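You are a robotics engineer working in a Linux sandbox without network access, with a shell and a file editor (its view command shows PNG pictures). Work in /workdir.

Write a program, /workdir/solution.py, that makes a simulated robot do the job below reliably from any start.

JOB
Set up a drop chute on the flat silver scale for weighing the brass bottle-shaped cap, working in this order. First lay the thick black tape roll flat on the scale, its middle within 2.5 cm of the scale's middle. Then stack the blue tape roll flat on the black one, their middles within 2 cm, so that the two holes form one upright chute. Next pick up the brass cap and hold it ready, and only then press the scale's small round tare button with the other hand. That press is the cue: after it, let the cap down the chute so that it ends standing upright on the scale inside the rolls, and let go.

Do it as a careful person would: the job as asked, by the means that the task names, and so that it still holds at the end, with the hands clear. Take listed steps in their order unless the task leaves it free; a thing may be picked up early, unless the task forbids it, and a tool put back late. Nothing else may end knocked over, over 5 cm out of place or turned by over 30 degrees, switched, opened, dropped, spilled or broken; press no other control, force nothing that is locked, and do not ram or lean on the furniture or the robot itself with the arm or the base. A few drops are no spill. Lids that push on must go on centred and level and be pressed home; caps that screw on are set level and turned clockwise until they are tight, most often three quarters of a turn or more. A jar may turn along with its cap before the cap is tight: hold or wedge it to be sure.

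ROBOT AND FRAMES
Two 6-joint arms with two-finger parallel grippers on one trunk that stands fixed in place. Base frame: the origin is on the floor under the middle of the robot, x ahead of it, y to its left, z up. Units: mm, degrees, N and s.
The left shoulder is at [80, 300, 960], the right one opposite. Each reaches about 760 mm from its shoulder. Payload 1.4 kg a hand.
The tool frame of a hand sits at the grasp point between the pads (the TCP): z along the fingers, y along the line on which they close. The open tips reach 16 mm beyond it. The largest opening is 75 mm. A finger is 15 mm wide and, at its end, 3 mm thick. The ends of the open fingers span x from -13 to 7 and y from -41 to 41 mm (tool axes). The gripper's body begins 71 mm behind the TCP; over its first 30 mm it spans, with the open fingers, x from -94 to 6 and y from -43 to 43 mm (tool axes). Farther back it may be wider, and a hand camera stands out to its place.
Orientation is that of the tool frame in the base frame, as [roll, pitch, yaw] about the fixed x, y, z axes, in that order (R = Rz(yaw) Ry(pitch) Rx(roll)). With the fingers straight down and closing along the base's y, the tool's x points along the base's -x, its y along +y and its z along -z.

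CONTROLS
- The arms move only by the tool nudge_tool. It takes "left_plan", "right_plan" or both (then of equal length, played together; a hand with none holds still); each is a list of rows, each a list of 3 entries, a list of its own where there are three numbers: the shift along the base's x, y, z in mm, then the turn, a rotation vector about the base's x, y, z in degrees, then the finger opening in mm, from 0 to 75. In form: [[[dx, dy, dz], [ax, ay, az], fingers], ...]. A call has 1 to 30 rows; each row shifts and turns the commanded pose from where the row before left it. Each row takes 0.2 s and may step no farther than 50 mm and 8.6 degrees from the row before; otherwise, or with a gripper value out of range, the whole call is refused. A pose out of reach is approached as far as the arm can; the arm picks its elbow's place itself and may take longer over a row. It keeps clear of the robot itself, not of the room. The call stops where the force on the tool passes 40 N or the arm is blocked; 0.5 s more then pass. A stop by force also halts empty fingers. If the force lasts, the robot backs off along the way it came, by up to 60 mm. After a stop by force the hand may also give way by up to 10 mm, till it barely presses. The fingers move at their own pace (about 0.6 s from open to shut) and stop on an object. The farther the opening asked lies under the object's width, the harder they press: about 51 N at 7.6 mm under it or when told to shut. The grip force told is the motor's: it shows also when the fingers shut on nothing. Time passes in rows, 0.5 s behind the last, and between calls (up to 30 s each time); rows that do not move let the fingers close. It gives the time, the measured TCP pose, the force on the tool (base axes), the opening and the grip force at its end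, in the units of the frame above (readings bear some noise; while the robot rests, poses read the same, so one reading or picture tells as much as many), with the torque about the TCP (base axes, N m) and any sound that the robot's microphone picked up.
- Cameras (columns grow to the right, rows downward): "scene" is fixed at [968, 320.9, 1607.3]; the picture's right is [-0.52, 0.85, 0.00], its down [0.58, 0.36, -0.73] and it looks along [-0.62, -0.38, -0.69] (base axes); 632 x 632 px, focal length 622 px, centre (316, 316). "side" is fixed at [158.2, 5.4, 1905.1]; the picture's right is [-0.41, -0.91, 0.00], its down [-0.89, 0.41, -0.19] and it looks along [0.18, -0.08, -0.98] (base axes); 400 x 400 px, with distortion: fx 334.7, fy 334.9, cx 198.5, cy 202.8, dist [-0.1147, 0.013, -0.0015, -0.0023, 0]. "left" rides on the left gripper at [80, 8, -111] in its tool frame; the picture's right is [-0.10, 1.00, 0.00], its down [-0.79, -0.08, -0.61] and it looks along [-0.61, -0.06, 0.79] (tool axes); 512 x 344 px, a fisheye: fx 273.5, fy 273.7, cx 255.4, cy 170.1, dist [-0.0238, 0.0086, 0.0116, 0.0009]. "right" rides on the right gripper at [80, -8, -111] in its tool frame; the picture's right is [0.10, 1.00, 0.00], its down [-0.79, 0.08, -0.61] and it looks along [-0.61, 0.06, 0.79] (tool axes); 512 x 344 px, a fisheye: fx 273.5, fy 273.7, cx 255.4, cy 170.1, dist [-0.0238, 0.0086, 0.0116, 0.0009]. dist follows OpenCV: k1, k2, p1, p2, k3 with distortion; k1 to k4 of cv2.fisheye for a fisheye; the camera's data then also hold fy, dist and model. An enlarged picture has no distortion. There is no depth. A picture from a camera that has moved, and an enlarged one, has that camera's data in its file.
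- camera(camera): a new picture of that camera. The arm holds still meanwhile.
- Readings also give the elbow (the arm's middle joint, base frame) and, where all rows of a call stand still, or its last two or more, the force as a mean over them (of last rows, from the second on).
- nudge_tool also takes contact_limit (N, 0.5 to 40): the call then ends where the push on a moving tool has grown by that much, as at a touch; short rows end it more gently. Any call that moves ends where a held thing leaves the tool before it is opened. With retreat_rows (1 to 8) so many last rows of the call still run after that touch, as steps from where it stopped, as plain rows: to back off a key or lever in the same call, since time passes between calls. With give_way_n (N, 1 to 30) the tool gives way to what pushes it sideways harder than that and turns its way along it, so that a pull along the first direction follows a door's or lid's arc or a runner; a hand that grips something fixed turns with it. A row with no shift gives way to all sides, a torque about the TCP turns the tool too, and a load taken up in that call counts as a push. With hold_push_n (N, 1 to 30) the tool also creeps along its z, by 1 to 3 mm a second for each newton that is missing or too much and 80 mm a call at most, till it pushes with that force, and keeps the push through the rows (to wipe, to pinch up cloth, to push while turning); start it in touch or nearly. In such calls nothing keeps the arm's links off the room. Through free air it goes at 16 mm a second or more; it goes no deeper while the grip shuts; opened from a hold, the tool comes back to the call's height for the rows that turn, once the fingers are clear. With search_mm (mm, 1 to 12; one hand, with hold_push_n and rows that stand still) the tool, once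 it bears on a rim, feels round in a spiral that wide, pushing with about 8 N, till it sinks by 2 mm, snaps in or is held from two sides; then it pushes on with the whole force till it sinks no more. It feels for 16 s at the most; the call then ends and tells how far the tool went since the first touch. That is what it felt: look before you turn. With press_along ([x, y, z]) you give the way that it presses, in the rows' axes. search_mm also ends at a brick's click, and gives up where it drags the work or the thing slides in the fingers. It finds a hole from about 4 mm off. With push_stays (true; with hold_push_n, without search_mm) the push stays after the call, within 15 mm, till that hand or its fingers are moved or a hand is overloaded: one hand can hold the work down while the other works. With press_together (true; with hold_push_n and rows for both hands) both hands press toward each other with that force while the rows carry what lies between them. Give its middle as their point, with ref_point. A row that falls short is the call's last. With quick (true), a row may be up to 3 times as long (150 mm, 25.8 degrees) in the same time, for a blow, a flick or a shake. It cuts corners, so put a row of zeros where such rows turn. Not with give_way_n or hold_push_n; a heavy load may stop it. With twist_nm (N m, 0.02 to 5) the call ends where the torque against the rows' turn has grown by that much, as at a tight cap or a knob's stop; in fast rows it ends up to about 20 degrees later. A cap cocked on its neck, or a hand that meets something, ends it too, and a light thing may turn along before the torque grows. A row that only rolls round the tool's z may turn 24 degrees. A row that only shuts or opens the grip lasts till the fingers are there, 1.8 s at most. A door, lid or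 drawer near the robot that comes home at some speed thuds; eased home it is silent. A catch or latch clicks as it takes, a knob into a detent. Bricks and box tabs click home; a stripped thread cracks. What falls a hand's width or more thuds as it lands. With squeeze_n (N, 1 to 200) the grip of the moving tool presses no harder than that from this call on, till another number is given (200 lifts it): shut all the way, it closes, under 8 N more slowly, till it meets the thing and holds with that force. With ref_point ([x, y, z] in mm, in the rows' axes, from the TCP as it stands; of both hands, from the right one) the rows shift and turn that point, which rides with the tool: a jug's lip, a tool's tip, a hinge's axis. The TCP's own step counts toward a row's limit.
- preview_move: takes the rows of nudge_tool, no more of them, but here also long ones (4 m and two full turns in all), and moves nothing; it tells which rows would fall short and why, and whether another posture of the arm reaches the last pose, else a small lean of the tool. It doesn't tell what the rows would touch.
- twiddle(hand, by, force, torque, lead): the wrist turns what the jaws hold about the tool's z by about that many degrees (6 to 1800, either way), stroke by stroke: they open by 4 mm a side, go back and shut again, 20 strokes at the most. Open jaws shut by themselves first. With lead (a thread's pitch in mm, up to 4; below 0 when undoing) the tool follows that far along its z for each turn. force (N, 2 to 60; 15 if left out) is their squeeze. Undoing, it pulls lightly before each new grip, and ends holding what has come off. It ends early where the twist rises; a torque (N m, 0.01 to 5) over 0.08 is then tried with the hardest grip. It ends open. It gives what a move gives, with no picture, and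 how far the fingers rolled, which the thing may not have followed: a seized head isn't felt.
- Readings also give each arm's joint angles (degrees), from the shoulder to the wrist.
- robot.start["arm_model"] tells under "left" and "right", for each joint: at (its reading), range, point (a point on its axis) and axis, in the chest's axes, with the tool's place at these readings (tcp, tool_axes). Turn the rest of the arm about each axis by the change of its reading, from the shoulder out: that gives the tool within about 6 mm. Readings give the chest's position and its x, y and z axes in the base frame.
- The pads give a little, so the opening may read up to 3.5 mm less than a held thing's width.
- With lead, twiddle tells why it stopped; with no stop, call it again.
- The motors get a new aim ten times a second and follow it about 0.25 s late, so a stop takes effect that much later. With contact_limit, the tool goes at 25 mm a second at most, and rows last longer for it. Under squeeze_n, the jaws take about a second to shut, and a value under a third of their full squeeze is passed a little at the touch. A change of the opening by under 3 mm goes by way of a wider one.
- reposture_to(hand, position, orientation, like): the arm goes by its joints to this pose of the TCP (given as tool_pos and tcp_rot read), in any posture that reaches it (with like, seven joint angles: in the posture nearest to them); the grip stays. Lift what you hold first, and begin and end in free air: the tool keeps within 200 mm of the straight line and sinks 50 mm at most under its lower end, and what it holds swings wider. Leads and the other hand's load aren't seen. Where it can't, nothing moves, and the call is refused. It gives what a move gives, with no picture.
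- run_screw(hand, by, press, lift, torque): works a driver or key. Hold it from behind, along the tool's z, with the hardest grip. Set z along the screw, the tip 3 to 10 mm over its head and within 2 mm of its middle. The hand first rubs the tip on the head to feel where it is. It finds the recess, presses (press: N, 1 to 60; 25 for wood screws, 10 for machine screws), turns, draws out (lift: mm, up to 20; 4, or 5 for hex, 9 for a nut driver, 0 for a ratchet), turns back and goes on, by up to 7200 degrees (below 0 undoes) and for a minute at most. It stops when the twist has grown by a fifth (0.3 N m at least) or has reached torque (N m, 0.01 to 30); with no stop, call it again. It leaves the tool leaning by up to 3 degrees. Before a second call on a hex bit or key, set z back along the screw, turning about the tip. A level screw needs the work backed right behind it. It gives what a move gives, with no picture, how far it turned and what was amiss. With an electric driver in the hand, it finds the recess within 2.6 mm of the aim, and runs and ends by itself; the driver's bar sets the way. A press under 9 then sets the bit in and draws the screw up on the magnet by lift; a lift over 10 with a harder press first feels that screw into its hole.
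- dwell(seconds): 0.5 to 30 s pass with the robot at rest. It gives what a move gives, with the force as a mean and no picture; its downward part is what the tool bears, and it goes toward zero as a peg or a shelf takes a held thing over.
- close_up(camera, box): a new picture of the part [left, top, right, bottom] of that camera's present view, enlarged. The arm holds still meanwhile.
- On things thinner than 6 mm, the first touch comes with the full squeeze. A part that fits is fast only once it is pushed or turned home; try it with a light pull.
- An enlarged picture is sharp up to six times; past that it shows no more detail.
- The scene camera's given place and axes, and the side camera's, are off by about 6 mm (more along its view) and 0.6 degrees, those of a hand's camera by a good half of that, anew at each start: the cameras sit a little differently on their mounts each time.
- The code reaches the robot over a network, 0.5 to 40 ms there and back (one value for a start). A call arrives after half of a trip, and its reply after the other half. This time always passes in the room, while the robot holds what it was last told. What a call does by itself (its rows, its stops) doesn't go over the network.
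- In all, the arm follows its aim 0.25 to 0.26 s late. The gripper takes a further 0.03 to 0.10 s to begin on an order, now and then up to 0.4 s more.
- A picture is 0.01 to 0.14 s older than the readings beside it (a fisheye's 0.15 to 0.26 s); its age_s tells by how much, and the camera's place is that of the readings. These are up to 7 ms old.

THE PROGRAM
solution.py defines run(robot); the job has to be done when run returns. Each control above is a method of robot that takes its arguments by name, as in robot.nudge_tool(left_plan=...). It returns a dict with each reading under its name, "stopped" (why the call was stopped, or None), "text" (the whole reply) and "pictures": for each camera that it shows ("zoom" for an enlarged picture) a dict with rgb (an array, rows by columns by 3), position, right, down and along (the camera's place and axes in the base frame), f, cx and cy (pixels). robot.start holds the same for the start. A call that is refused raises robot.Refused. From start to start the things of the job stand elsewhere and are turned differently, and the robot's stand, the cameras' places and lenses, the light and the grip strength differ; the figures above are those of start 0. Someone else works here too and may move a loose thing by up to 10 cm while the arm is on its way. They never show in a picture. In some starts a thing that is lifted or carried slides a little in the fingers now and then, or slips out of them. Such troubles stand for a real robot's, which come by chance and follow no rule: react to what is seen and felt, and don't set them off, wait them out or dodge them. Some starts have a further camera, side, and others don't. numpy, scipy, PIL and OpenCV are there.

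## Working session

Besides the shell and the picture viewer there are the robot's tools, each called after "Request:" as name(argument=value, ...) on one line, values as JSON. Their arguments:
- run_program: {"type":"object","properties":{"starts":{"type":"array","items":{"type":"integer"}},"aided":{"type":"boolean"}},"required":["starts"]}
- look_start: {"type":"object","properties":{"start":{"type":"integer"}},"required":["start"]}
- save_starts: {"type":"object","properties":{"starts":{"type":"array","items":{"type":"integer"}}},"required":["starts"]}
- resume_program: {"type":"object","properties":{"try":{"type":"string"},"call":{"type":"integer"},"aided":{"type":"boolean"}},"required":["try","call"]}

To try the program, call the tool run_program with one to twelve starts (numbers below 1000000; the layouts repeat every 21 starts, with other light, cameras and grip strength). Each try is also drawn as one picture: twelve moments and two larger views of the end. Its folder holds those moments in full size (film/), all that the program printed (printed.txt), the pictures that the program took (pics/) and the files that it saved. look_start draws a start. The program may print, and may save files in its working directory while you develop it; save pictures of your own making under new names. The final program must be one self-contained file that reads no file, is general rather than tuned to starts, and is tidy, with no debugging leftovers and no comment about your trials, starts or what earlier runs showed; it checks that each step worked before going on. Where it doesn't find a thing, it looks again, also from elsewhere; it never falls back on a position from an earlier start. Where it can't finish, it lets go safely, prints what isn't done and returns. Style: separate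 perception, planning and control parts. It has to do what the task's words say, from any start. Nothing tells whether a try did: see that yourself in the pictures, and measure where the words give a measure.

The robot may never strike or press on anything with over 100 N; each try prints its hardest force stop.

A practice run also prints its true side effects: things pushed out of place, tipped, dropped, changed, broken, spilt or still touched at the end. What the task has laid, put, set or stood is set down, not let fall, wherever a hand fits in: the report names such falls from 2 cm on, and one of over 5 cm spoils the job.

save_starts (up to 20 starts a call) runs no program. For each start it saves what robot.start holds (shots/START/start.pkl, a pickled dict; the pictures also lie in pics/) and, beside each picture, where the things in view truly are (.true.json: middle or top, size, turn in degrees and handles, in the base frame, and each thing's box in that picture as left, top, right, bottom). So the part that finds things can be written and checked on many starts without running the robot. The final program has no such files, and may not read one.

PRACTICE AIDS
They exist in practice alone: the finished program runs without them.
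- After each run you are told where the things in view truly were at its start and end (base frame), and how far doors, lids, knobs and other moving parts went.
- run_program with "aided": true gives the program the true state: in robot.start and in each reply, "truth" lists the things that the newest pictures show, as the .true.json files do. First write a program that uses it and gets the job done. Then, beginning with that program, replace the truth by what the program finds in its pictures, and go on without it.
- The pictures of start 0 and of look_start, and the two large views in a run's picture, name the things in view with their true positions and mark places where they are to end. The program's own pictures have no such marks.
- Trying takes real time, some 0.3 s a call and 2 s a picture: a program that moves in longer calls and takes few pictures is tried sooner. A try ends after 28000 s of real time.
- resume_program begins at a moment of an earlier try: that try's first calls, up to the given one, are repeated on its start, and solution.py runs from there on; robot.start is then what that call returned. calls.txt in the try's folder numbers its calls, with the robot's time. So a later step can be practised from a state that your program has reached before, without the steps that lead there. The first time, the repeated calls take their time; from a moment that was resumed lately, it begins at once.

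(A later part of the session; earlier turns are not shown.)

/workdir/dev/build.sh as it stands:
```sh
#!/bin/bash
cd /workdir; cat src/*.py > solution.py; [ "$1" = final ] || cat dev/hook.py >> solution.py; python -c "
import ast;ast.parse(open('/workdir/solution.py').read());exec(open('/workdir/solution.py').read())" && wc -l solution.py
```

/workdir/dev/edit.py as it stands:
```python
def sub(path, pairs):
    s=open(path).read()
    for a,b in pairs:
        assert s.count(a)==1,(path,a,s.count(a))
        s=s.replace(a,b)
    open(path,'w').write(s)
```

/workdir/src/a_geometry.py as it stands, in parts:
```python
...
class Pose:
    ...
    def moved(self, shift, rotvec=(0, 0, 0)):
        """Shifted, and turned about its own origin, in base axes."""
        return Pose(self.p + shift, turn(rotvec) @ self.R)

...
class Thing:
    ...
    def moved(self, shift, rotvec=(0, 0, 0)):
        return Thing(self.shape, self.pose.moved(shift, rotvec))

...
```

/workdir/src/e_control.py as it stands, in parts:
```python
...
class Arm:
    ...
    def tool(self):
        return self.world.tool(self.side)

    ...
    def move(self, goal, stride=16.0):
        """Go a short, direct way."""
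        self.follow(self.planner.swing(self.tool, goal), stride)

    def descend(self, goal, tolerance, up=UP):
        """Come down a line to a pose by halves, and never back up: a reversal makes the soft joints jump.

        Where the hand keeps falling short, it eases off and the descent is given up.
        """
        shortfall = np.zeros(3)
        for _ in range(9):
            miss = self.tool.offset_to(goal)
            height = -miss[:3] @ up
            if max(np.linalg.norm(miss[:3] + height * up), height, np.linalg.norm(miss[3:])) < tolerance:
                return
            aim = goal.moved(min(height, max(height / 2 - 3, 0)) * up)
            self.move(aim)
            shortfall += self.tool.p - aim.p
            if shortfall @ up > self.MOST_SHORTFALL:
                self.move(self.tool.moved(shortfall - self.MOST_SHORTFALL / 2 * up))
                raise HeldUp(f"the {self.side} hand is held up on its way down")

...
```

```bash
cd /workdir && n=$(grep -n "HeldUp" runs/038_start18/log.txt | head -1 | cut -d: -f1); sed -n "$((n-22)),$((n+12))p" runs/038_start18/log.txt | cut -c1-210
```

```text
 28 t52 l 6 cmd [0.7 0.3 -9.7] lag [0.4 0.0 -1.4] F [0 1 2] w 46.0 45.9  
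 29 t53 l 4 cmd [-0.4 -0.0 -2.3] lag [-0.0 0.2 -0.1] F [0 -0 1] w 46.0 45.9  
 29 -- descend left  2.8s
 31 LOOK left   b1:0.70 bla:0.93 bra:0.85 corr [0.0 -0.6 -0.1 0.1 0.0 -0.1]
 31 -- descend left  0.0s
 32 t56 l 3 cmd [0.0 0.0 0.0] lag [0.3 -0.6 0.2] F [-0 0 2] w 0.0 22.4 {'squeeze_n': 200} 
 33 t58 l 8 cmd [-0.3 0.0 35.0] lag [-9.6 1.0 -30.5] F [1 1 -5] w 0.0 22.4  
 34 t60 l 8 cmd [-0.2 0.0 29.8] lag [-0.5 -0.2 -2.5] F [-1 -0 -5] w 0.0 22.4  
 35 LOOK scene   b0:1.00 b1:0.82 blu:0.99 bla:0.96>[3 -2 -1]e[2 1 0]lean5/4 bra:0.81 sca:0.99 
 37 LOOK left   b1:0.97 bla:0.99e[2 1 -0]lean6/4 bra:0.81 sca:0.68 corr [-1.3 -0.1 -0.1 0.2 0.3 0.1]
 38 t64 l 7 cmd [-0.2 0.0 20.0] lag [0.7 -0.1 0.8] F [0 0 -4] w 0.0 22.4  
 38 == set_down left scale
 38 -- place left [0.3 -32.8 0.0] 0.1s
 39 t68 l 17 cmd [5.7 -247.1 -22.4] lag [-0.6 5.5 8.0] F [-4 4 -4] w 0.0 22.4  
 40 LOOK scene   b0:1.00 b1:0.84 blu:0.99 bla:-e[1 -1 26]lean1/2 bra:0.80 sca:0.99 
 42 LOOK left   b1:0.95 blu:0.64 bla:->[-0 0 -3]e[1 0 23]lean1/2 bra:0.93 sca:0.66 corr [-0.3 0.4 -3.6 0.5 0.1 -0.1]
 43 t71 l 6 cmd [0.5 -6.6 -8.4] lag [-0.7 0.5 -0.1] F [-5 4 -3] w 0.0 22.4  
 43 -- descend left  1.6s
 44 t73 l 6 cmd [0.8 -0.7 -13.2] lag [2.4 -2.1 7.1] F [-2 1 -1] w 0.0 22.4  
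 45 t75 l 6 cmd [-2.4 2.1 -10.2] lag [4.5 -2.1 10.7] F [0 -1 2] w 0.0 22.4  
 46 t76 l 6 cmd [-4.5 2.1 -10.6] lag [4.4 -1.9 9.7] F [1 -1 4] w 0.0 22.4  
 47 t79 l 9 cmd [12.0 -6.5 14.0] lag [-6.8 3.0 -15.7] F [-6 4 -2] w 0.0 22.4  
 47 !! descend HeldUp('the left hand is held up on its way down')
 48 t80 l 4 cmd [-3.3 1.2 -7.6] lag [3.0 -1.2 7.3] F [-4 4 -1] w 0.0 22.4  
 49 t81 l 3 cmd [0.0 0.0 0.0] lag [0.6 -0.5 0.7] F [-5 3 -1] w 46.0 46.2  
 50 t84 l 9 cmd [-0.5 0.3 50.0] lag [1.3 -0.9 -0.3] F [-4 3 -2] w 46.0 46.2  
 51 LOOK scene   b0:1.00 b1:0.82 blu:0.99 bla:0.92 bra:0.80 sca:0.99 
 53 LOOK left   b1:0.95 blu:0.70 bla:0.85 bra:0.89 sca:0.81 corr [-0.1 0.2 0.2 0.2 -0.1 0.0]
 54 t90 l 21 cmd [-269.3 365.3 67.2] lag [1.7 -1.7 -2.2] F [1 -0 2] w 46.0 46.2  
 54 == survey
 55 LOOK scene   b0:1.00 b1:0.85 blu:0.99 bla:0.91 bra:0.80 sca:0.99 
 55 -- pick left blue roll cost inf at [510 -337 924] az -126 tilt 20 roll 0 0.1s
 55 -- pick right blue roll cost 0.18 at [465 -356 922] az -9 tilt 50 roll -0 0.3s
 55 == take_hold right blue roll
 56 t92 r 3 cmd [0.0 0.0 0.0] lag [0.7 -0.2 0.3] F [2 -1 2] w 46.0 45.9  
```

```bash
cd /workdir && python - <<'E'
exec(open('dev/edit.py').read())
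sub('src/e_control.py', [
("self.move(self.tool.moved(shortfall - self.MOST_SHORTFALL / 2 * up))", "self.move(self.tool.moved(shortfall / 2))"),
])
E
dev/build.sh final; awk 'length>120{print FILENAME": "FNR}' solution.py; python -m pyflakes solution.py 2>&1 | head; grep -n -i "open(\|pickle\|truth\|debug\|trial\|TODO" solution.py | head; cat src/a_geometry.py
```

```text
1944 solution.py
python3.13: No module named pyflakes
"""Build a drop chute of two tape rolls on a scale, tare it, and lower the brass cap into it.

Units are mm and degrees, in the robot's base frame.  The parts, in order: geometry
(frames, shapes), perception (pictures to poses, and one estimate of them all), planning
(poses to grasps and paths), control (paths to moves), and the job itself.
"""
import contextlib
import copy
import itertools

import cv2
import numpy as np
from scipy.spatial import cKDTree
from scipy.spatial.transform import Rotation

# =============================================================================
# Geometry
# =============================================================================

BENCH_Z = 900.0
UP = np.array([0.0, 0.0, 1.0])


def unit(v):
    return v / (np.linalg.norm(v, axis=-1, keepdims=True) + 1e-12)


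def turn(rotvec):
    """Rotation matrix of a rotation vector in degrees."""
    return cv2.Rodrigues(np.radians(np.asarray(rotvec, float)))[0]


def turn_between(start, end):
    """Rotation vector (degrees, base axes) that takes one attitude to another."""
    return Rotation.from_matrix(end @ start.T).as_rotvec(degrees=True)


def bearing(v):
    return np.degrees(np.arctan2(v[1], v[0]))


def heading(angle):
    a = np.radians(angle)
    return np.stack([np.cos(a), np.sin(a), 0.0 * a], -1)


class Pose:
    """A rigid placement: position p and attitude R."""

    def __init__(self, p, R=None):
        self.p = np.array(p, float)
        self.R = np.eye(3) if R is None else np.array(R, float)

    def __matmul__(self, other):
        return Pose(self.R @ other.p + self.p, self.R @ other.R)

    def inverse(self):
        return Pose(-self.R.T @ self.p, self.R.T)

    def to_world(self, points):
        return np.asarray(points, float) @ self.R.T + self.p

    def to_local(self, points):
        return (np.asarray(points, float) - self.p) @ self.R

    def moved(self, shift, rotvec=(0, 0, 0)):
        """Shifted, and turned about its own origin, in base axes."""
        return Pose(self.p + shift, turn(rotvec) @ self.R)

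    def offset_to(self, other):
        """The six numbers (shift, turn) for which self.moved(...) gives other."""
        return np.r_[other.p - self.p, turn_between(self.R, other.R)]

    @property
    def lean(self):
        """Angle between the own z axis and the vertical."""
        return np.degrees(np.arccos(np.clip(self.R[2, 2], -1, 1)))


def spread(level, upright, lean, spin):
    """Covariance of a pose's six numbers from its deviations in shift (mm) and turn (degrees)."""
    return np.diag(np.square([level, level, upright, lean, lean, spin], dtype=float))


def slab_distance(across, z, low, high):
    """Signed distance to an upright prism, from the signed distance to its footprint."""
    along = np.maximum(low - z, z - high)
    return (np.hypot(np.maximum(across, 0), np.maximum(along, 0))
            + np.minimum(np.maximum(across, along), 0))


def rectangle_distance(points, half, corner):
    d = np.abs(points[..., :2]) - np.asarray(half) + corner
    return np.linalg.norm(np.maximum(d, 0), axis=-1) + np.minimum(d.max(-1), 0) - corner


# An edge probe is a row of nine numbers: a point of a visible edge, the edge's direction
# (the inner side lies to its left, seen from the camera), and the colour that the inner
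# side has more of (zeros if any contrast will do).
ANY = (0.0, 0.0, 0.0)
RED = (1.0, 0.0, 0.0)
NOT_RED = (-1.0, 0.0, 0.0)
DARK = (-0.6, -0.6, -0.6)
BLUE = (-0.8, -0.2, 1.0)
YELLOW = (0.8, 0.4, -1.2)
GREEN = (-0.8, 1.2, -0.4)


def probes(points, directions, colour):
    return np.c_[points, unit(directions), np.tile(colour, (len(points), 1))]


def arc_probes(radius, z, colour, count, start=0.0, span=360.0, centre=(0.0, 0.0)):
    angles = start + span * (np.arange(count) + 0.5) / count
    return probes(radius * heading(angles) + [*centre, z], heading(angles + 90), colour)


def rim_probes(radius, z, outward, eye, colour, count):
    """The part of a round end face's rim that stands against the background; outward is +1 on top."""
    far = (eye[2] - z) * outward > 0
    rows = arc_probes(radius, z, colour, count, bearing(eye) + 180 * far - 72, 144)
    return rows * np.repeat([1, np.sign(eye[2] - z), 1], 3)


def line_probes(a, b, colour, count):
    a, b = np.asarray(a, float), np.asarray(b, float)
    steps = (np.arange(count)[:, None] + 0.5) / count
    return probes(a + steps * (b - a), np.tile(b - a, (count, 1)), colour)


def rectangle_probes(centre, half, corner, colour, spacing):
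    rows = []
    for k in range(4):
        out, along = heading(90.0 * k), heading(90.0 * k + 90)
        middle = np.asarray(centre) + out * half[k % 2]
        length = half[1 - k % 2] - max(corner, 1.5)
        rows.append(line_probes(middle - along * length, middle + along * length, colour,
                                int(2 * length / spacing)))
        if corner:
            hub = middle + along * length - out * corner
            rows.append(arc_probes(corner, centre[2], colour, 3, 90 * k, 90, hub[:2]))
    return np.vstack(rows)


def flank_probes(profile, eye, colour, spacing):
    """The two flanks of a solid of revolution, given as (radius, z) points going up."""
    rows = []
    for (r0, z0), (r1, z1) in zip(profile, profile[1:]):
        count = int(np.hypot(r1 - r0, z1 - z0) / spacing + 0.5)
        slope = (r1 - r0) / (z1 - z0 + 1e-6)
        grazing = (r0 + slope * (eye[2] - z0)) / np.hypot(*eye[:2])
        if count and abs(grazing) < 0.95:
            for side in (1, -1):
                out = heading(bearing(eye) + side * np.degrees(np.arccos(grazing)))
                ends = [r0 * out + z0 * UP, r1 * out + z1 * UP][::side]
                rows.append(line_probes(*ends, colour, count))
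    return np.vstack(rows) if rows else np.zeros((0, 9))


def ring_points(radius, z, count):
    return radius * heading(np.arange(count) * 360.0 / count) + z * UP


def box_points(xs, ys, zs, spacing):
    """Points on the faces of a box with the given extents."""
    axes = [np.linspace(a, b, int(np.ceil(abs(b - a) / spacing)) + 1) for a, b in (xs, ys, zs)]
    grid = np.stack(np.meshgrid(*axes), -1).reshape(-1, 3)
    return grid[((grid == grid.min(0)) | (grid == grid.max(0))).any(1)]


# Every shape has a name, a height and a size (the radius of a ball that holds it), a signed
# distance, its edge probes, and a patch of surface whose warmth, (red - blue) / (red + blue),
# must lie in a given range.  An eye is a camera's place in the shape's own frame.

class Roll:
    """A tape roll on a tan card core.  Its origin is the middle of its underside."""
    HOLE, CORE = 38.0, 41.0
    hides_itself = True

    def __init__(self, name, radius, height, colour, warmth):
        self.name, self.radius, self.height, self.colour = name, radius, height, colour
        self.size = np.hypot(radius, height / 2)
        self.warmth = warmth
        self.hull = np.vstack([ring_points(r, z, 32) for r, z in
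                               [(radius, 0), (radius, height / 2), (radius, height), (48, 0), (self.HOLE, 0)]])

    def distance(self, points):
        r = np.hypot(points[..., 0], points[..., 1])
        return slab_distance(np.maximum(r - self.radius, self.HOLE - r), points[..., 2], 0, self.height)

    def patch(self, eye):
        wall = arc_probes(self.radius, self.height / 2, ANY, 14, bearing(eye) - 65, 130)[:, :3]
        steep = eye[2] - self.height > 0.5 * np.hypot(*eye[:2])
        return np.vstack([wall, ring_points(49, self.height, 24)]) if steep else wall

    def edges(self, eye):
        top = self.height
        rows = [rim_probes(self.radius, top, 1, eye, self.colour, 20),
                rim_probes(self.radius, 0, -1, eye, self.colour, 18),
                flank_probes([(self.radius, 0), (self.radius, top)], eye, self.colour, top / 8)]
        if eye[2] - top > 0.13 * np.hypot(*eye[:2]):
            rows += [arc_probes(self.CORE, top, RED, 72), arc_probes(self.HOLE, top, NOT_RED, 48),
                     arc_probes(self.radius, top, ANY, 16, bearing(eye) - 70, 140)]
        return np.vstack(rows)


class Scale:
    """The flat scale.  Its display and tare button lie at the end towards its own -y."""
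    name, height, size, hides_itself = "scale", 18.0, 135.0, False
    HALF, CORNER = (84.5, 109.5), 20.0
    DISPLAY, DISPLAY_HALF = np.array([0.0, -86.0, 18.0]), (30.0, 12.0)
    BUTTON, BUTTON_RADIUS = np.array([56.0, -86.0, 21.0]), 9.0
    warmth = (-0.3, 0.4)
    hull = box_points((-80, 80), (-105, 105), (0, 18), 30)

    def patch(self, eye):
        return ring_points(78, self.height, 24)

    def distance(self, points):
        """Solid down into the bench, so that nothing counts as lying under it."""
        return slab_distance(rectangle_distance(points, self.HALF, self.CORNER), points[..., 2], -99, self.height)

    def outline(self, eye):
        return rectangle_probes((0, 0, self.height), self.HALF, self.CORNER, ANY, 9)

    def marks(self, eye):
        near, centre = bearing(eye - self.BUTTON), self.BUTTON[:2]
        return np.vstack([
            rectangle_probes(self.DISPLAY, self.DISPLAY_HALF, 0, ANY, 3.5),
            arc_probes(self.BUTTON_RADIUS, self.height + 0.3, DARK, 12, near - 90, 180, centre),
            arc_probes(self.BUTTON_RADIUS - 0.3, self.height + 2.0, DARK, 12, near + 90, 180, centre)])

    def edges(self, eye):
        return np.vstack([self.outline(eye), self.marks(eye)])


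class Cap:
    """The brass bottle-shaped cap.  Its origin is the middle of its foot."""
    name, height, radius, size, hides_itself = "brass cap", 78.0, 18.3, 43.0, True
    NECK, NECK_MIDDLE = 7.0, 73.0 * UP
    PROFILE = [(18.4, 0), (18.4, 10), (18.0, 48), (17.2, 53), (14.8, 58), (10.2, 62), (9.8, 65),
               (7.0, 65.1), (7.0, 78)]
    warmth = (0.25, 1.0)
    hull = np.vstack([ring_points(r, z, 16) for r, z in
                      [(9, 0), (18.4, 0), (18.4, 12), (18.3, 24), (18.2, 36), (18, 48), (14.8, 58), (7, 78)]])

    def distance(self, points):
        r, z = np.hypot(points[..., 0], points[..., 1]), points[..., 2]
        return np.min([slab_distance(r - 18.3, z, 0, 52), slab_distance(r - 14.8, z, 52, 58),
                       slab_distance(r - 10.0, z, 58, 65), slab_distance(r - self.NECK, z, 65, 78)], 0)

    def patch(self, eye):
        return np.outer(np.linspace(12, 75, 16), UP)

    def edges(self, eye):
        return np.vstack([flank_probes(self.PROFILE, eye, YELLOW, 2.5),
                          rim_probes(18.4, 0, -1, eye, YELLOW, 14),
                          rim_probes(self.NECK, self.height, 1, eye, YELLOW, 10)])


class StartButton:
    """A yellow box with a green mushroom button: never to be touched."""
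    name, height, size, hides_itself = "start button", 75.0, 62.0, True
    HALF, BOX_TOP, KNOB, KNOB_Z = 34.7, 44.0, 27.0, 60.5
    warmth = (0.25, 1.0)
    hull = box_points((-HALF, HALF), (-HALF, HALF), (0, BOX_TOP), 35)

    def patch(self, eye):
        return arc_probes(34, 20, ANY, 14, bearing(eye) - 60, 120)[:, :3]

    def distance(self, points):
        r, z = np.hypot(points[..., 0], points[..., 1]), points[..., 2]
        return np.min([slab_distance(rectangle_distance(points, (self.HALF,) * 2, 1), z, 0, self.BOX_TOP),
                       slab_distance(r - self.KNOB, z, self.KNOB_Z - 4, self.KNOB_Z + 2),
                       slab_distance(r - 0.6 * self.KNOB, z, self.BOX_TOP, self.height - 1)], 0)

    def edges(self, eye):
        rows = [arc_probes(self.KNOB, self.KNOB_Z - 2, GREEN, 16, bearing(eye) - 100, 200)]
        facing = [eye @ heading(90.0 * k) > self.HALF for k in range(4)]
        for k in range(4):
            out, along = heading(90.0 * k) * self.HALF, heading(90.0 * k + 90) * self.HALF
            level = (0 if facing[k] else self.BOX_TOP) * UP
            rows.append(line_probes(out - along + level, out + along + level, YELLOW, 10))
            if facing[k] != facing[(k + 1) % 4]:
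                ends = [out + along, out + along + self.BOX_TOP * UP]
                rows.append(line_probes(*(ends if facing[k] else ends[::-1]), YELLOW, 8))
        return np.vstack(rows)


BLACK_ROLL = Roll("black roll", 57.5, 48.0, ANY, (-0.25, 0.25))
BLUE_ROLL = Roll("blue roll", 56.0, 25.0, BLUE, (-1.0, -0.25))
SCALE, CAP = Scale(), Cap()
LOOSE = (BLUE_ROLL, BLACK_ROLL, CAP, SCALE)
FIXTURES = (StartButton(), StartButton())


class Thing:
    """A shape at a pose."""

    def __init__(self, shape, pose):
        self.shape, self.pose = shape, pose

    def moved(self, shift, rotvec=(0, 0, 0)):
        return Thing(self.shape, self.pose.moved(shift, rotvec))

    def distance(self, points):
        return self.shape.distance(self.pose.to_local(points))

    @property
    def hull(self):
        return self.pose.to_world(self.shape.hull)

    @property
    def middle(self):
        return self.pose.to_world(UP * self.shape.height / 2)

    @property
    def top(self):
        return self.pose.to_world(UP * self.shape.height)


class Hand:
    """The gripper at one opening, in its tool frame.

    A finger is a wedge: flat on the camera's side (x = FACE), flaring out behind.  Whenever
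    the hand leans forward, the corner TIP is the fingers' lowest point.  PINCH is the middle
    of the pads' ends.
    """
    name, height, size, hides_itself = "fingers", 0.0, 70.0, False
    warmth = (-1.0, 1.0)
    FACE, PARTS = 6.5, 7
    TIP, PINCH = np.array([FACE, 0.0, 15.5]), np.array([0.0, 0.0, 11.0])
    # Cross sections of a finger: z, x of its back edge, and y of its two sides beyond half the opening.
    SECTIONS = np.array([(-71, -94, 2.5, 24), (-57, -92, 2.5, 24), (-48, -64, 2.0, 22.5), (-36, -46, 1.5, 17.5),
                         (-20, -32, 0.2, 10.6), (-11, -24.5, -0.2, 7), (4, -12, -0.7, 4.4), (15.5, -4.5, -0.1, 2.2)])
    BODY = box_points((-94, 6), (-43, 43), (-101, -71), 15)
    WRIST = box_points((-74, -14), (-30, 30), (-200, -101), 25)
    CAMERA = np.vstack([box_points((-14, 76), (-9, 9), (-127, -116), 18),
                        box_points((-11, 11), (-19, 19), (-11, 11), 13) @ turn([0, 37.6, 0]) + [87, 0, -121]])

    def __init__(self, opening):
        self.opening = opening

    def finger(self, side, zs):
        """The four corners of a finger's cross sections: pad front, pad back, outer back, outer front."""
        zs = np.asarray(zs, float)
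        back, pad, outer = (np.interp(zs, self.SECTIONS[:, 0], self.SECTIONS[:, k]) for k in (1, 2, 3))
        front, pad, outer = np.full_like(zs, self.FACE), *(side * (self.opening / 2 + y) for y in (pad, outer))
        return np.stack([np.c_[x, y, zs] for x, y in [(front, pad), (back, pad), (back, outer), (front, outer)]])

    def patch(self, eye):
        return self.finger(1, [-30, -20])[3]

    def finger_points(self):
        zs = np.r_[np.linspace(15.5, -30, 14), np.linspace(-36, -71, 6)]
        return np.vstack([self.finger(side, zs).reshape(-1, 3) for side in (1, -1)])

    def convex_parts(self):
        fingers = [self.finger(side, np.linspace(a, b, 4)).reshape(-1, 3) for side in (1, -1)
                   for a, b in [(15.5, -11), (-11, -45), (-45, -71)]]
        return fingers + [self.BODY, self.WRIST]

    def edges(self, eye):
        """The fingers' outline as the hand's own camera sees it."""
        rows = []
        for side in (1, -1):
            pad_front, pad_back, _, outer = self.finger(side, [-46, -36, -20, -11, 4, 15.5])
            lines = [(outer[k], outer[k + 1], count) for k, count in enumerate([5, 8, 5, 8, 6])]
            lines.append((outer[5], pad_front[5], 6))
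            if self.opening > 40:
                lines += [(pad_back[k + 1], pad_back[k], count) for k, count in [(2, 5), (3, 8), (4, 6)]]
            rows += [line_probes(*(a, b)[::side], DARK, count) for a, b, count in lines]
        return np.vstack(rows)


def axis_turns(axis, angles):
    """Rotation matrices about one axis for an array of angles."""
    k = np.cross(np.eye(3), axis)
    a = np.radians(angles)[..., None, None]
    return np.eye(3) + np.sin(a) * k + (1 - np.cos(a)) * (k @ k)


class Chain:
    """Kinematics of one arm as its readings tell it.  All methods take stacks of postures."""
    JOINTS = [0, 1, 3, 4, 5, 6]
    STIFFNESS = np.array([110.0, 110.0, 110.0, 14.0, 14.0, 14.0])       # N m per radian
    GIRTH = box_points((-32, 32), (-32, 32), (-32, 32), 64)

    def __init__(self, model, chest):
        self.at, self.limits = (np.array(model[key])[self.JOINTS] for key in ("at", "range"))
        self.points = chest.to_world(np.array(model["point"])[self.JOINTS])
        self.axes = unit(np.array(model["axis"])[self.JOINTS]) @ chest.R.T
        self.tool = chest @ Pose(model["tcp"], Rotation.from_matrix(np.transpose(model["tool_axes"])).as_matrix())
        self.shoulder = self.points[0]

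    def forward(self, q):
        """Tool positions and attitudes, and the joints' points and axes."""
        R, shift = np.broadcast_to(np.eye(3), q.shape[:-1] + (3, 3)), np.zeros(q.shape[:-1] + (3,))
        points, axes = [], []
        for k, (point, axis) in enumerate(zip(self.points, self.axes)):
            points.append(R @ point + shift)
            axes.append(R @ axis)
            R = R @ axis_turns(axis, q[..., k] - self.at[k])
            shift = points[-1] - R @ point
        return R @ self.tool.p + shift, R @ self.tool.R, np.stack(points, -2), np.stack(axes, -2)

    def pose(self, q):
        return Pose(*self.forward(q)[:2])

    def inverse(self, p, R):
        """Elbow-up postures for a stack of tool poses, and whether each pose was reached."""
        q = np.tile([0.0, 25.0, 75.0, 55.0, 90.0, 0.0], (len(p), 1))
        q[:, 0] = bearing((p - 150 * R[:, :, 2] - self.shoulder).T) * self.axes[0, 2]
        for _ in range(14):
            now, attitude, points, axes = self.forward(q)
            twist = 0.5 * np.cross(attitude, R, axis=1).sum(2)
            miss = np.c_[p - now, 200 * twist]
            slope = np.concatenate([np.cross(axes, now[:, None] - points), 200 * axes], 2)
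            step = np.degrees(np.linalg.solve(slope @ slope.transpose(0, 2, 1) + 30 * np.eye(6),
                                              slope @ miss[:, :, None])[:, :, 0])
            q += step * np.minimum(1, 25 / (np.abs(step).max(1, keepdims=True) + 1e-9))
            q[:, 2] = np.maximum(q[:, 2], 4.0)
        return q, (np.linalg.norm(miss, axis=1) < 0.5) & (np.einsum("kij,kij->k", attitude, R) > 2.9)

    def yielding(self, q, point):
        """How far the soft joints' aim must lie beyond the hand to press a point straight down by 1 N."""
        _, _, points, axes = self.forward(q)
        torques = np.cross(axes, point - points) @ -UP / 1000
        return self.pose(q).offset_to(self.pose(q + np.degrees(torques / self.STIFFNESS)))

    def slack(self, q):
        """Degrees to the nearest joint limit; an almost straight elbow counts as a limit."""
        slack = np.minimum(q - self.limits[:, 0], self.limits[:, 1] - q).min(-1)
        return np.minimum(slack, (q[..., 2] - 12) / 2)


def attitude(azimuth, tilt):
    """Tool attitude with level fingers that lean by tilt from straight down towards azimuth."""
    return (axis_turns(UP, np.asarray(azimuth, float)) @ axis_turns(np.array([0, -1.0, 0]), np.asarray(tilt, float))
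            @ np.diag([-1.0, 1.0, -1.0]))
```

```bash
cd /workdir && cat src/d_planning.py
```

```text
# =============================================================================
# Planning
# =============================================================================

class Setback(Exception):
    """A step has not worked.  The job goes on from a fresh look."""


class Mishap(Setback):
    """A setback by chance, which is no reason to give up or to choose otherwise."""


class HeldUp(Setback):
    """A hand or its load has met something on the way down."""


class Grips:
    """The ways to take a thing or to touch a spot: tool poses in its frame, all facing along +x.

    The hand comes down the thing's axis by rise, with the fingers at the given opening.
    """

    def __init__(self, poses, opening, rise, widths=None):
        self.poses, self.opening, self.rise, self.widths = poses, opening, rise, widths


def with_tip_at(tip, tilt):
    R = attitude(0, tilt)
    return Pose(np.asarray(tip) - R @ Hand.TIP, R)


def wall_pinches(roll):
    """One finger inside a roll and one outside, as deep as the pads fit against the curved wall."""
    poses = []
    for tilt, side in itertools.product(range(20, 71, 5), (1, -1)):
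        slope, ahead = np.tan(np.radians(tilt)), 11 * np.cos(np.radians(tilt))
        depth = min(roll.height - 7, (34 - ahead) / slope, 30)
        tip = [(depth * slope - ahead) / 2, side * (roll.HOLE + roll.radius - 2) / 2, roll.height - depth]
        poses.append(with_tip_at(tip, tilt))
    return Grips(poses, 46, 50, (14, 27))


def neck_pinches():
    """The cap by its neck: nothing lower stays above the chute's rim."""
    return Grips([with_tip_at([1 + (tilt - 40) / 6, 0, 66.5], tilt) for tilt in range(30, 81, 5)], 40, 45, (9, 24))


def fingertip_touches():
    """The shut fingers with their lowest point on the spot."""
    poses, corners = [], np.array([Hand.TIP, Hand.TIP - [11, 0, 0]])
    for tilt, roll in itertools.product(range(20, 71, 5), (0, 40, -40, 80, -80)):
        R = attitude(0, tilt) @ turn([0, 0, roll])
        share = np.clip(0.5 - 1.2 * R[2, 0], 0, 1)
        poses.append(Pose(-R @ (share * corners[0] + (1 - share) * corners[1]), R))
    return Grips(poses, 0, 40)


GRIPS = {BLACK_ROLL: wall_pinches(BLACK_ROLL), BLUE_ROLL: wall_pinches(BLUE_ROLL), CAP: neck_pinches()}
TOUCHES = fingertip_touches()


def facing(pose):
    """The azimuth towards which a hand at this pose faces."""
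    return bearing(pose.R[:, 1]) - 90


def axis_frame(pose):
    """The frame of a round thing, without the turn about its own axis."""
    return Pose(pose.p, turn(unit(np.cross(UP, pose.R[:, 2])) * pose.lean))


def free_spots(world, shape, homes):
    """Places of the bench with good room for a thing, on the lines between places where things have stood."""
    others = world.things(but=[shape]) + [thing for lost, thing in world.last_seen.items() if not world.knows(lost)]
    spots = {tuple(np.round(a + share * (b - a)))
             for a, b in itertools.combinations(homes, 2) for share in (0, 0.2, 0.4, 0.6, 0.8, 1)}
    return [spot for spot in np.array(sorted(spots))
            if all(other.distance(shape.hull + spot).min() > 20 for other in others)]


class Planner:
    """Chooses poses and paths for one hand, among the things and the other arm.

    The other hand is where it is now, or at other_at.  A jitter above 0 varies the choices.
    """
    BESIDE_BUTTONS = 370.0      # the bench is free this far to the sides of its start buttons

    def __init__(self, world, side, other_at=None):
        self.world, self.side, self.chain, self.other_at = world, side, world.chains[side], other_at
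        self.jitter, self.dice = 0.0, np.random.default_rng(0)

    def other_arm(self):
        parts = self.world.outline_parts(OTHER[self.side], self.other_at)
        links = [np.linspace(part[:8], part[8:], 8).reshape(-1, 3) for part in parts[Hand.PARTS + 2:]]
        return cKDTree(np.vstack(parts[:Hand.PARTS + 2] + links))

    def free_span(self):
        """The least and greatest y between which no other equipment stands."""
        ys = [thing.pose.p[1] + sign * (self.BESIDE_BUTTONS if thing.shape in FIXTURES else 110)
              for thing in self.world.things() for sign in (1, -1)]
        return min(ys + [-430]), max(ys + [430])

    def rooms(self, tools, q, opening, but=(), load=None):
        """Free room (mm) at each pose, between each part of the hand and each obstacle.

        Near the fingertips, whose place is known best, less room counts as enough.
        """
        p, R = np.array([tool.p for tool in tools]), np.array([tool.R for tool in tools])
        fingers = Hand(opening).finger_points()
        clouds = [(fingers, np.interp(fingers[:, 2], [-50, -10], [0, 8])),
                  (np.vstack([Hand.BODY, Hand.WRIST, Hand.CAMERA]), 0.0)]
        if load is not None:
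            clouds.append((load, 0.0))
        things, (right, left), rooms, coarse = self.world.things(but), self.free_span(), [], []
        for cloud, allowance in clouds:
            points = cloud @ R.transpose(0, 2, 1) + p[:, None]
            rooms += [(thing.distance(points) + allowance).min(1) for thing in things]
            rooms.append((points[..., 2] - BENCH_Z + allowance).min(1))
            rooms.append(np.minimum(left - points[..., 1], points[..., 1] - right).min(1))
            coarse.append(points[:, ::5])
        joints = self.chain.forward(q)[2]
        forearm = np.linspace(joints[:, 2], joints[:, 4], 6, axis=1)
        other = self.other_arm()
        rooms.append(other.query(np.concatenate(coarse, 1), distance_upper_bound=150)[0].min(1) - 40)
        rooms.append(other.query(forearm, distance_upper_bound=200)[0].min(1) - 70)
        return np.transpose(rooms)

    def costs(self, tools, opening, back, but=()):
        """How tight each pose is, and the way back from it, for the joints and for room."""
        costs = self.jitter * self.dice.random(len(tools))
        for lift in (0.0, back):
            alive = np.flatnonzero(np.isfinite(costs))
            if len(alive):
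                q, reached = self.world.postures_for(self.side, [tools[k].moved(lift) for k in alive])
                slack = np.where(reached, self.chain.slack(q), -1)
                costs[alive] += np.where(slack > 2, np.exp(-slack / 4) + 0.02 * ((q[:, 4] - 90) / 45) ** 2, np.inf)
        alive = np.flatnonzero(np.isfinite(costs))
        for lift in (0.0, back / 3) if len(alive) else ():
            lifted = [tools[k].moved(lift) for k in alive]
            rooms = self.rooms(lifted, self.world.postures_for(self.side, lifted)[0], opening, but)
            costs[alive] += np.where(rooms.min(1) > 4, np.exp(-np.maximum(rooms, 0) / 6).sum(1), np.inf)
        return costs

    def is_free(self, tool, opening, but=()):
        """Whether the hand still fits at a pose that was chosen earlier."""
        return self.rooms([tool], self.world.postures_for(self.side, [tool])[0], opening, but).min() > 0

    def options(self, frame, poses, opening, rise, but=()):
        """For each of these poses in a frame: the cost and the tool pose at its best azimuth."""
        azimuths = bearing(frame.p - self.chain.shoulder) + np.arange(-70, 71, 7)
        tools = [frame @ Pose([0, 0, 0], turn(azimuth * UP)) @ pose for pose in poses for azimuth in azimuths]
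        costs = self.costs(tools, opening, rise * frame.R[:, 2], but).reshape(len(poses), -1)
        return costs.min(1), [tools[k * len(azimuths) + best] for k, best in enumerate(costs.argmin(1))]

    def pick(self, shape, pose, spot, rise):
        """The cost and tool pose of the best grip on a thing at a pose that also serves to set it on a spot."""
        grips = GRIPS[shape]
        costs, tools = self.options(axis_frame(pose), grips.poses, grips.opening, grips.rise, [shape])
        costs += self.options(Pose(spot), grips.poses, grips.opening, rise, [shape])[0]
        costs += [0.05 * ((180 - grip.lean - 35) / 30) ** 2 for grip in grips.poses]
        return costs.min(), tools[costs.argmin()]

    def pick_lying_cap(self, but=()):
        """The cost and tool pose of the best pinch across the neck of the cap as it lies."""
        cap = self.world.pose(CAP)
        neck, axis = cap.to_world(CAP.NECK_MIDDLE), cap.R[:, 2]
        attitudes = [turn(roll * axis) @ attitude(bearing(sign * axis), tilt)
                     for sign in (1, -1) for tilt in range(-40, 57, 4) for roll in range(-40, 41, 8)]
        tools = [Pose(neck - R @ Hand.PINCH, R) for R in attitudes]
        costs = self.costs(tools, GRIPS[CAP].opening, 60 * UP, [CAP, *but])
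        costs += [0.2 * (1 + R[:, 2] @ axis) + 2 * R[2, 1] ** 2 for R in attitudes]
        return costs.min(), tools[costs.argmin()]

    def dangle(self):
        """A pose near the present one from which a loosely held cap hangs as it is best set down."""
        here = self.world.tool(self.side).p
        inward = heading(bearing(self.chain.shoulder - here))
        poses = [Pose(here + way * inward, attitude(bearing(-inward), 45)) for way in range(0, 200, 20)]
        costs = self.costs([pose.moved(-70 * UP) for pose in poses], CAP.NECK * 2, 70 * UP, [CAP])
        return poses[(costs + 0.05 * np.arange(len(poses))).argmin()]

    def grip(self, azimuth=0.0, lean=0.0):
        """The hand's pose, facing azimuth, when its load stands on the origin and leans forward by lean."""
        shape = self.world.load(self.side)
        grip = self.world.pose(shape).inverse() @ self.world.tool(self.side)
        stand = Pose(shape.radius * abs(np.sin(np.radians(lean))) * UP,
                     turn(azimuth * UP) @ turn([0, lean, 0]) @ turn(-facing(grip) * UP))
        return stand @ grip

    def place(self, spot, rise, most_lean):
        """The cost of the best way to stand the load on a spot, with the azimuth and lean for its grip."""
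        shape, leans = self.world.load(self.side), np.arange(-most_lean, most_lean + 1, 6)
        costs, tools = self.options(Pose(spot), [self.grip(0, lean) for lean in leans],
                                    GRIPS[shape].opening, rise, [shape])
        costs += np.abs(leans) / 6
        return costs.min(), facing(tools[costs.argmin()]), leans[costs.argmin()]

    def waits(self, point):
        """Poses at which the hand holds its load low beside a point and well clear, the handiest first."""
        shape = self.world.load(self.side)
        here, grip = self.world.thing(shape), self.grip()
        spots = [point + 40 * UP + reach * heading(angle)
                 for reach in (120, 160, 200, 260, 330) for angle in range(0, 360, 20)]
        spots.sort(key=lambda spot: np.linalg.norm(spot - here.pose.p) + 2 * np.linalg.norm(spot - point))
        tools = [Pose(spot, turn(bearing(spot - self.chain.shoulder) * UP)) @ grip for spot in spots]
        q, reached = self.world.postures_for(self.side, tools)
        rooms = self.rooms(tools, q, self.world.opening(self.side), [shape], grip.to_local(shape.hull))
        good = reached & (self.chain.slack(q) > 4) & (rooms.min(1) > 25) & (rooms[:, -2:].min(1) > 45)
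        front = min(thing.pose.p[0] for thing in self.world.things())
        return [tool for tool, spot, fits in zip(tools, spots, good) if fits and spot[0] > front - 10]

    def touch(self, point, but=()):
        """The cost and tool pose of the best way to put the fingertips on a point."""
        costs, tools = self.options(Pose(point), TOUCHES.poses, TOUCHES.opening, TOUCHES.rise, but)
        costs += [0.05 * ((180 - pose.lean - 35) / 30) ** 2 + 0.15 * abs(pose.R[2, 1]) for pose in TOUCHES.poses]
        return costs.min(), tools[costs.argmin()]

    def swing(self, start, goal):
        """Close-set poses from start to goal, going round the shoulder as the arm does."""
        pivot = Pose(self.chain.shoulder)
        start, goal = pivot.inverse() @ start, pivot.inverse() @ goal
        angle = bearing(goal.p) - bearing(start.p)
        rest = start.offset_to(Pose([0, 0, 0], turn(-angle * UP)) @ goal)
        count = int(max(np.linalg.norm(goal.p - start.p) / 10, abs(angle), np.linalg.norm(rest[3:]) / 2)) + 1
        return [pivot @ Pose([0, 0, 0], turn(s * angle * UP)) @ start.moved(s * rest[:3], s * rest[3:])
                for s in np.linspace(0, 1, count + 1)]

    def route(self, goal):
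        """The lowest path from here to goal that leaves good room, else the roomiest; None if all are tight."""
        start, shape = self.world.tool(self.side), self.world.load(self.side)
        load = start.to_local(self.world.thing(shape).hull) if shape else None
        best = (6.0, None)
        for rise, draw_in in itertools.product((None, 0, 25, 50, 80, 120, 170), (0, 60)):
            stops = [start, goal]
            if rise is not None:
                level = max(start.p[2], goal.p[2]) + rise
                stops[1:1] = [end.moved((level - end.p[2]) * UP
                                        + draw_in * heading(bearing(self.chain.shoulder - end.p))) for end in stops]
            path = [pose for a, b in zip(stops, stops[1:]) for pose in self.swing(a, b)]
            q, reached = self.world.postures_for(self.side, path)
            slack = self.chain.slack(q)
            if reached.all() and slack.min() > min(slack[0], slack[-1], 2) - 1:
                rooms = self.rooms(path, q, self.world.opening(self.side), [shape], load)
                way = [np.linalg.norm([pose.p - end.p for pose in path], axis=1)[:, None] for end in (start, goal)]
                wanted = np.minimum(np.minimum(rooms[0] + 0.2 * way[0], rooms[-1] + 0.2 * way[1]), 25) - 2
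                merit = 20 + (rooms - wanted).min()
                if merit >= 20:
                    return path
                if merit > best[0]:
                    best = (merit, path)
        return best[1]
```

```bash
cd /workdir && mkdir -p keep/src_039 && cp src/*.py keep/src_039/ && cp solution.py keep/final_039.py && tail -8 solution.py && md5sum solution.py
```

```text
def run(robot):
    job = Job(robot)
    with contextlib.suppress(Setback, robot.Refused):
        job.first_look()
    job.work()
    job.finish()
10a104e7a7e66656a67a0651d7eee6a1  solution.py
```

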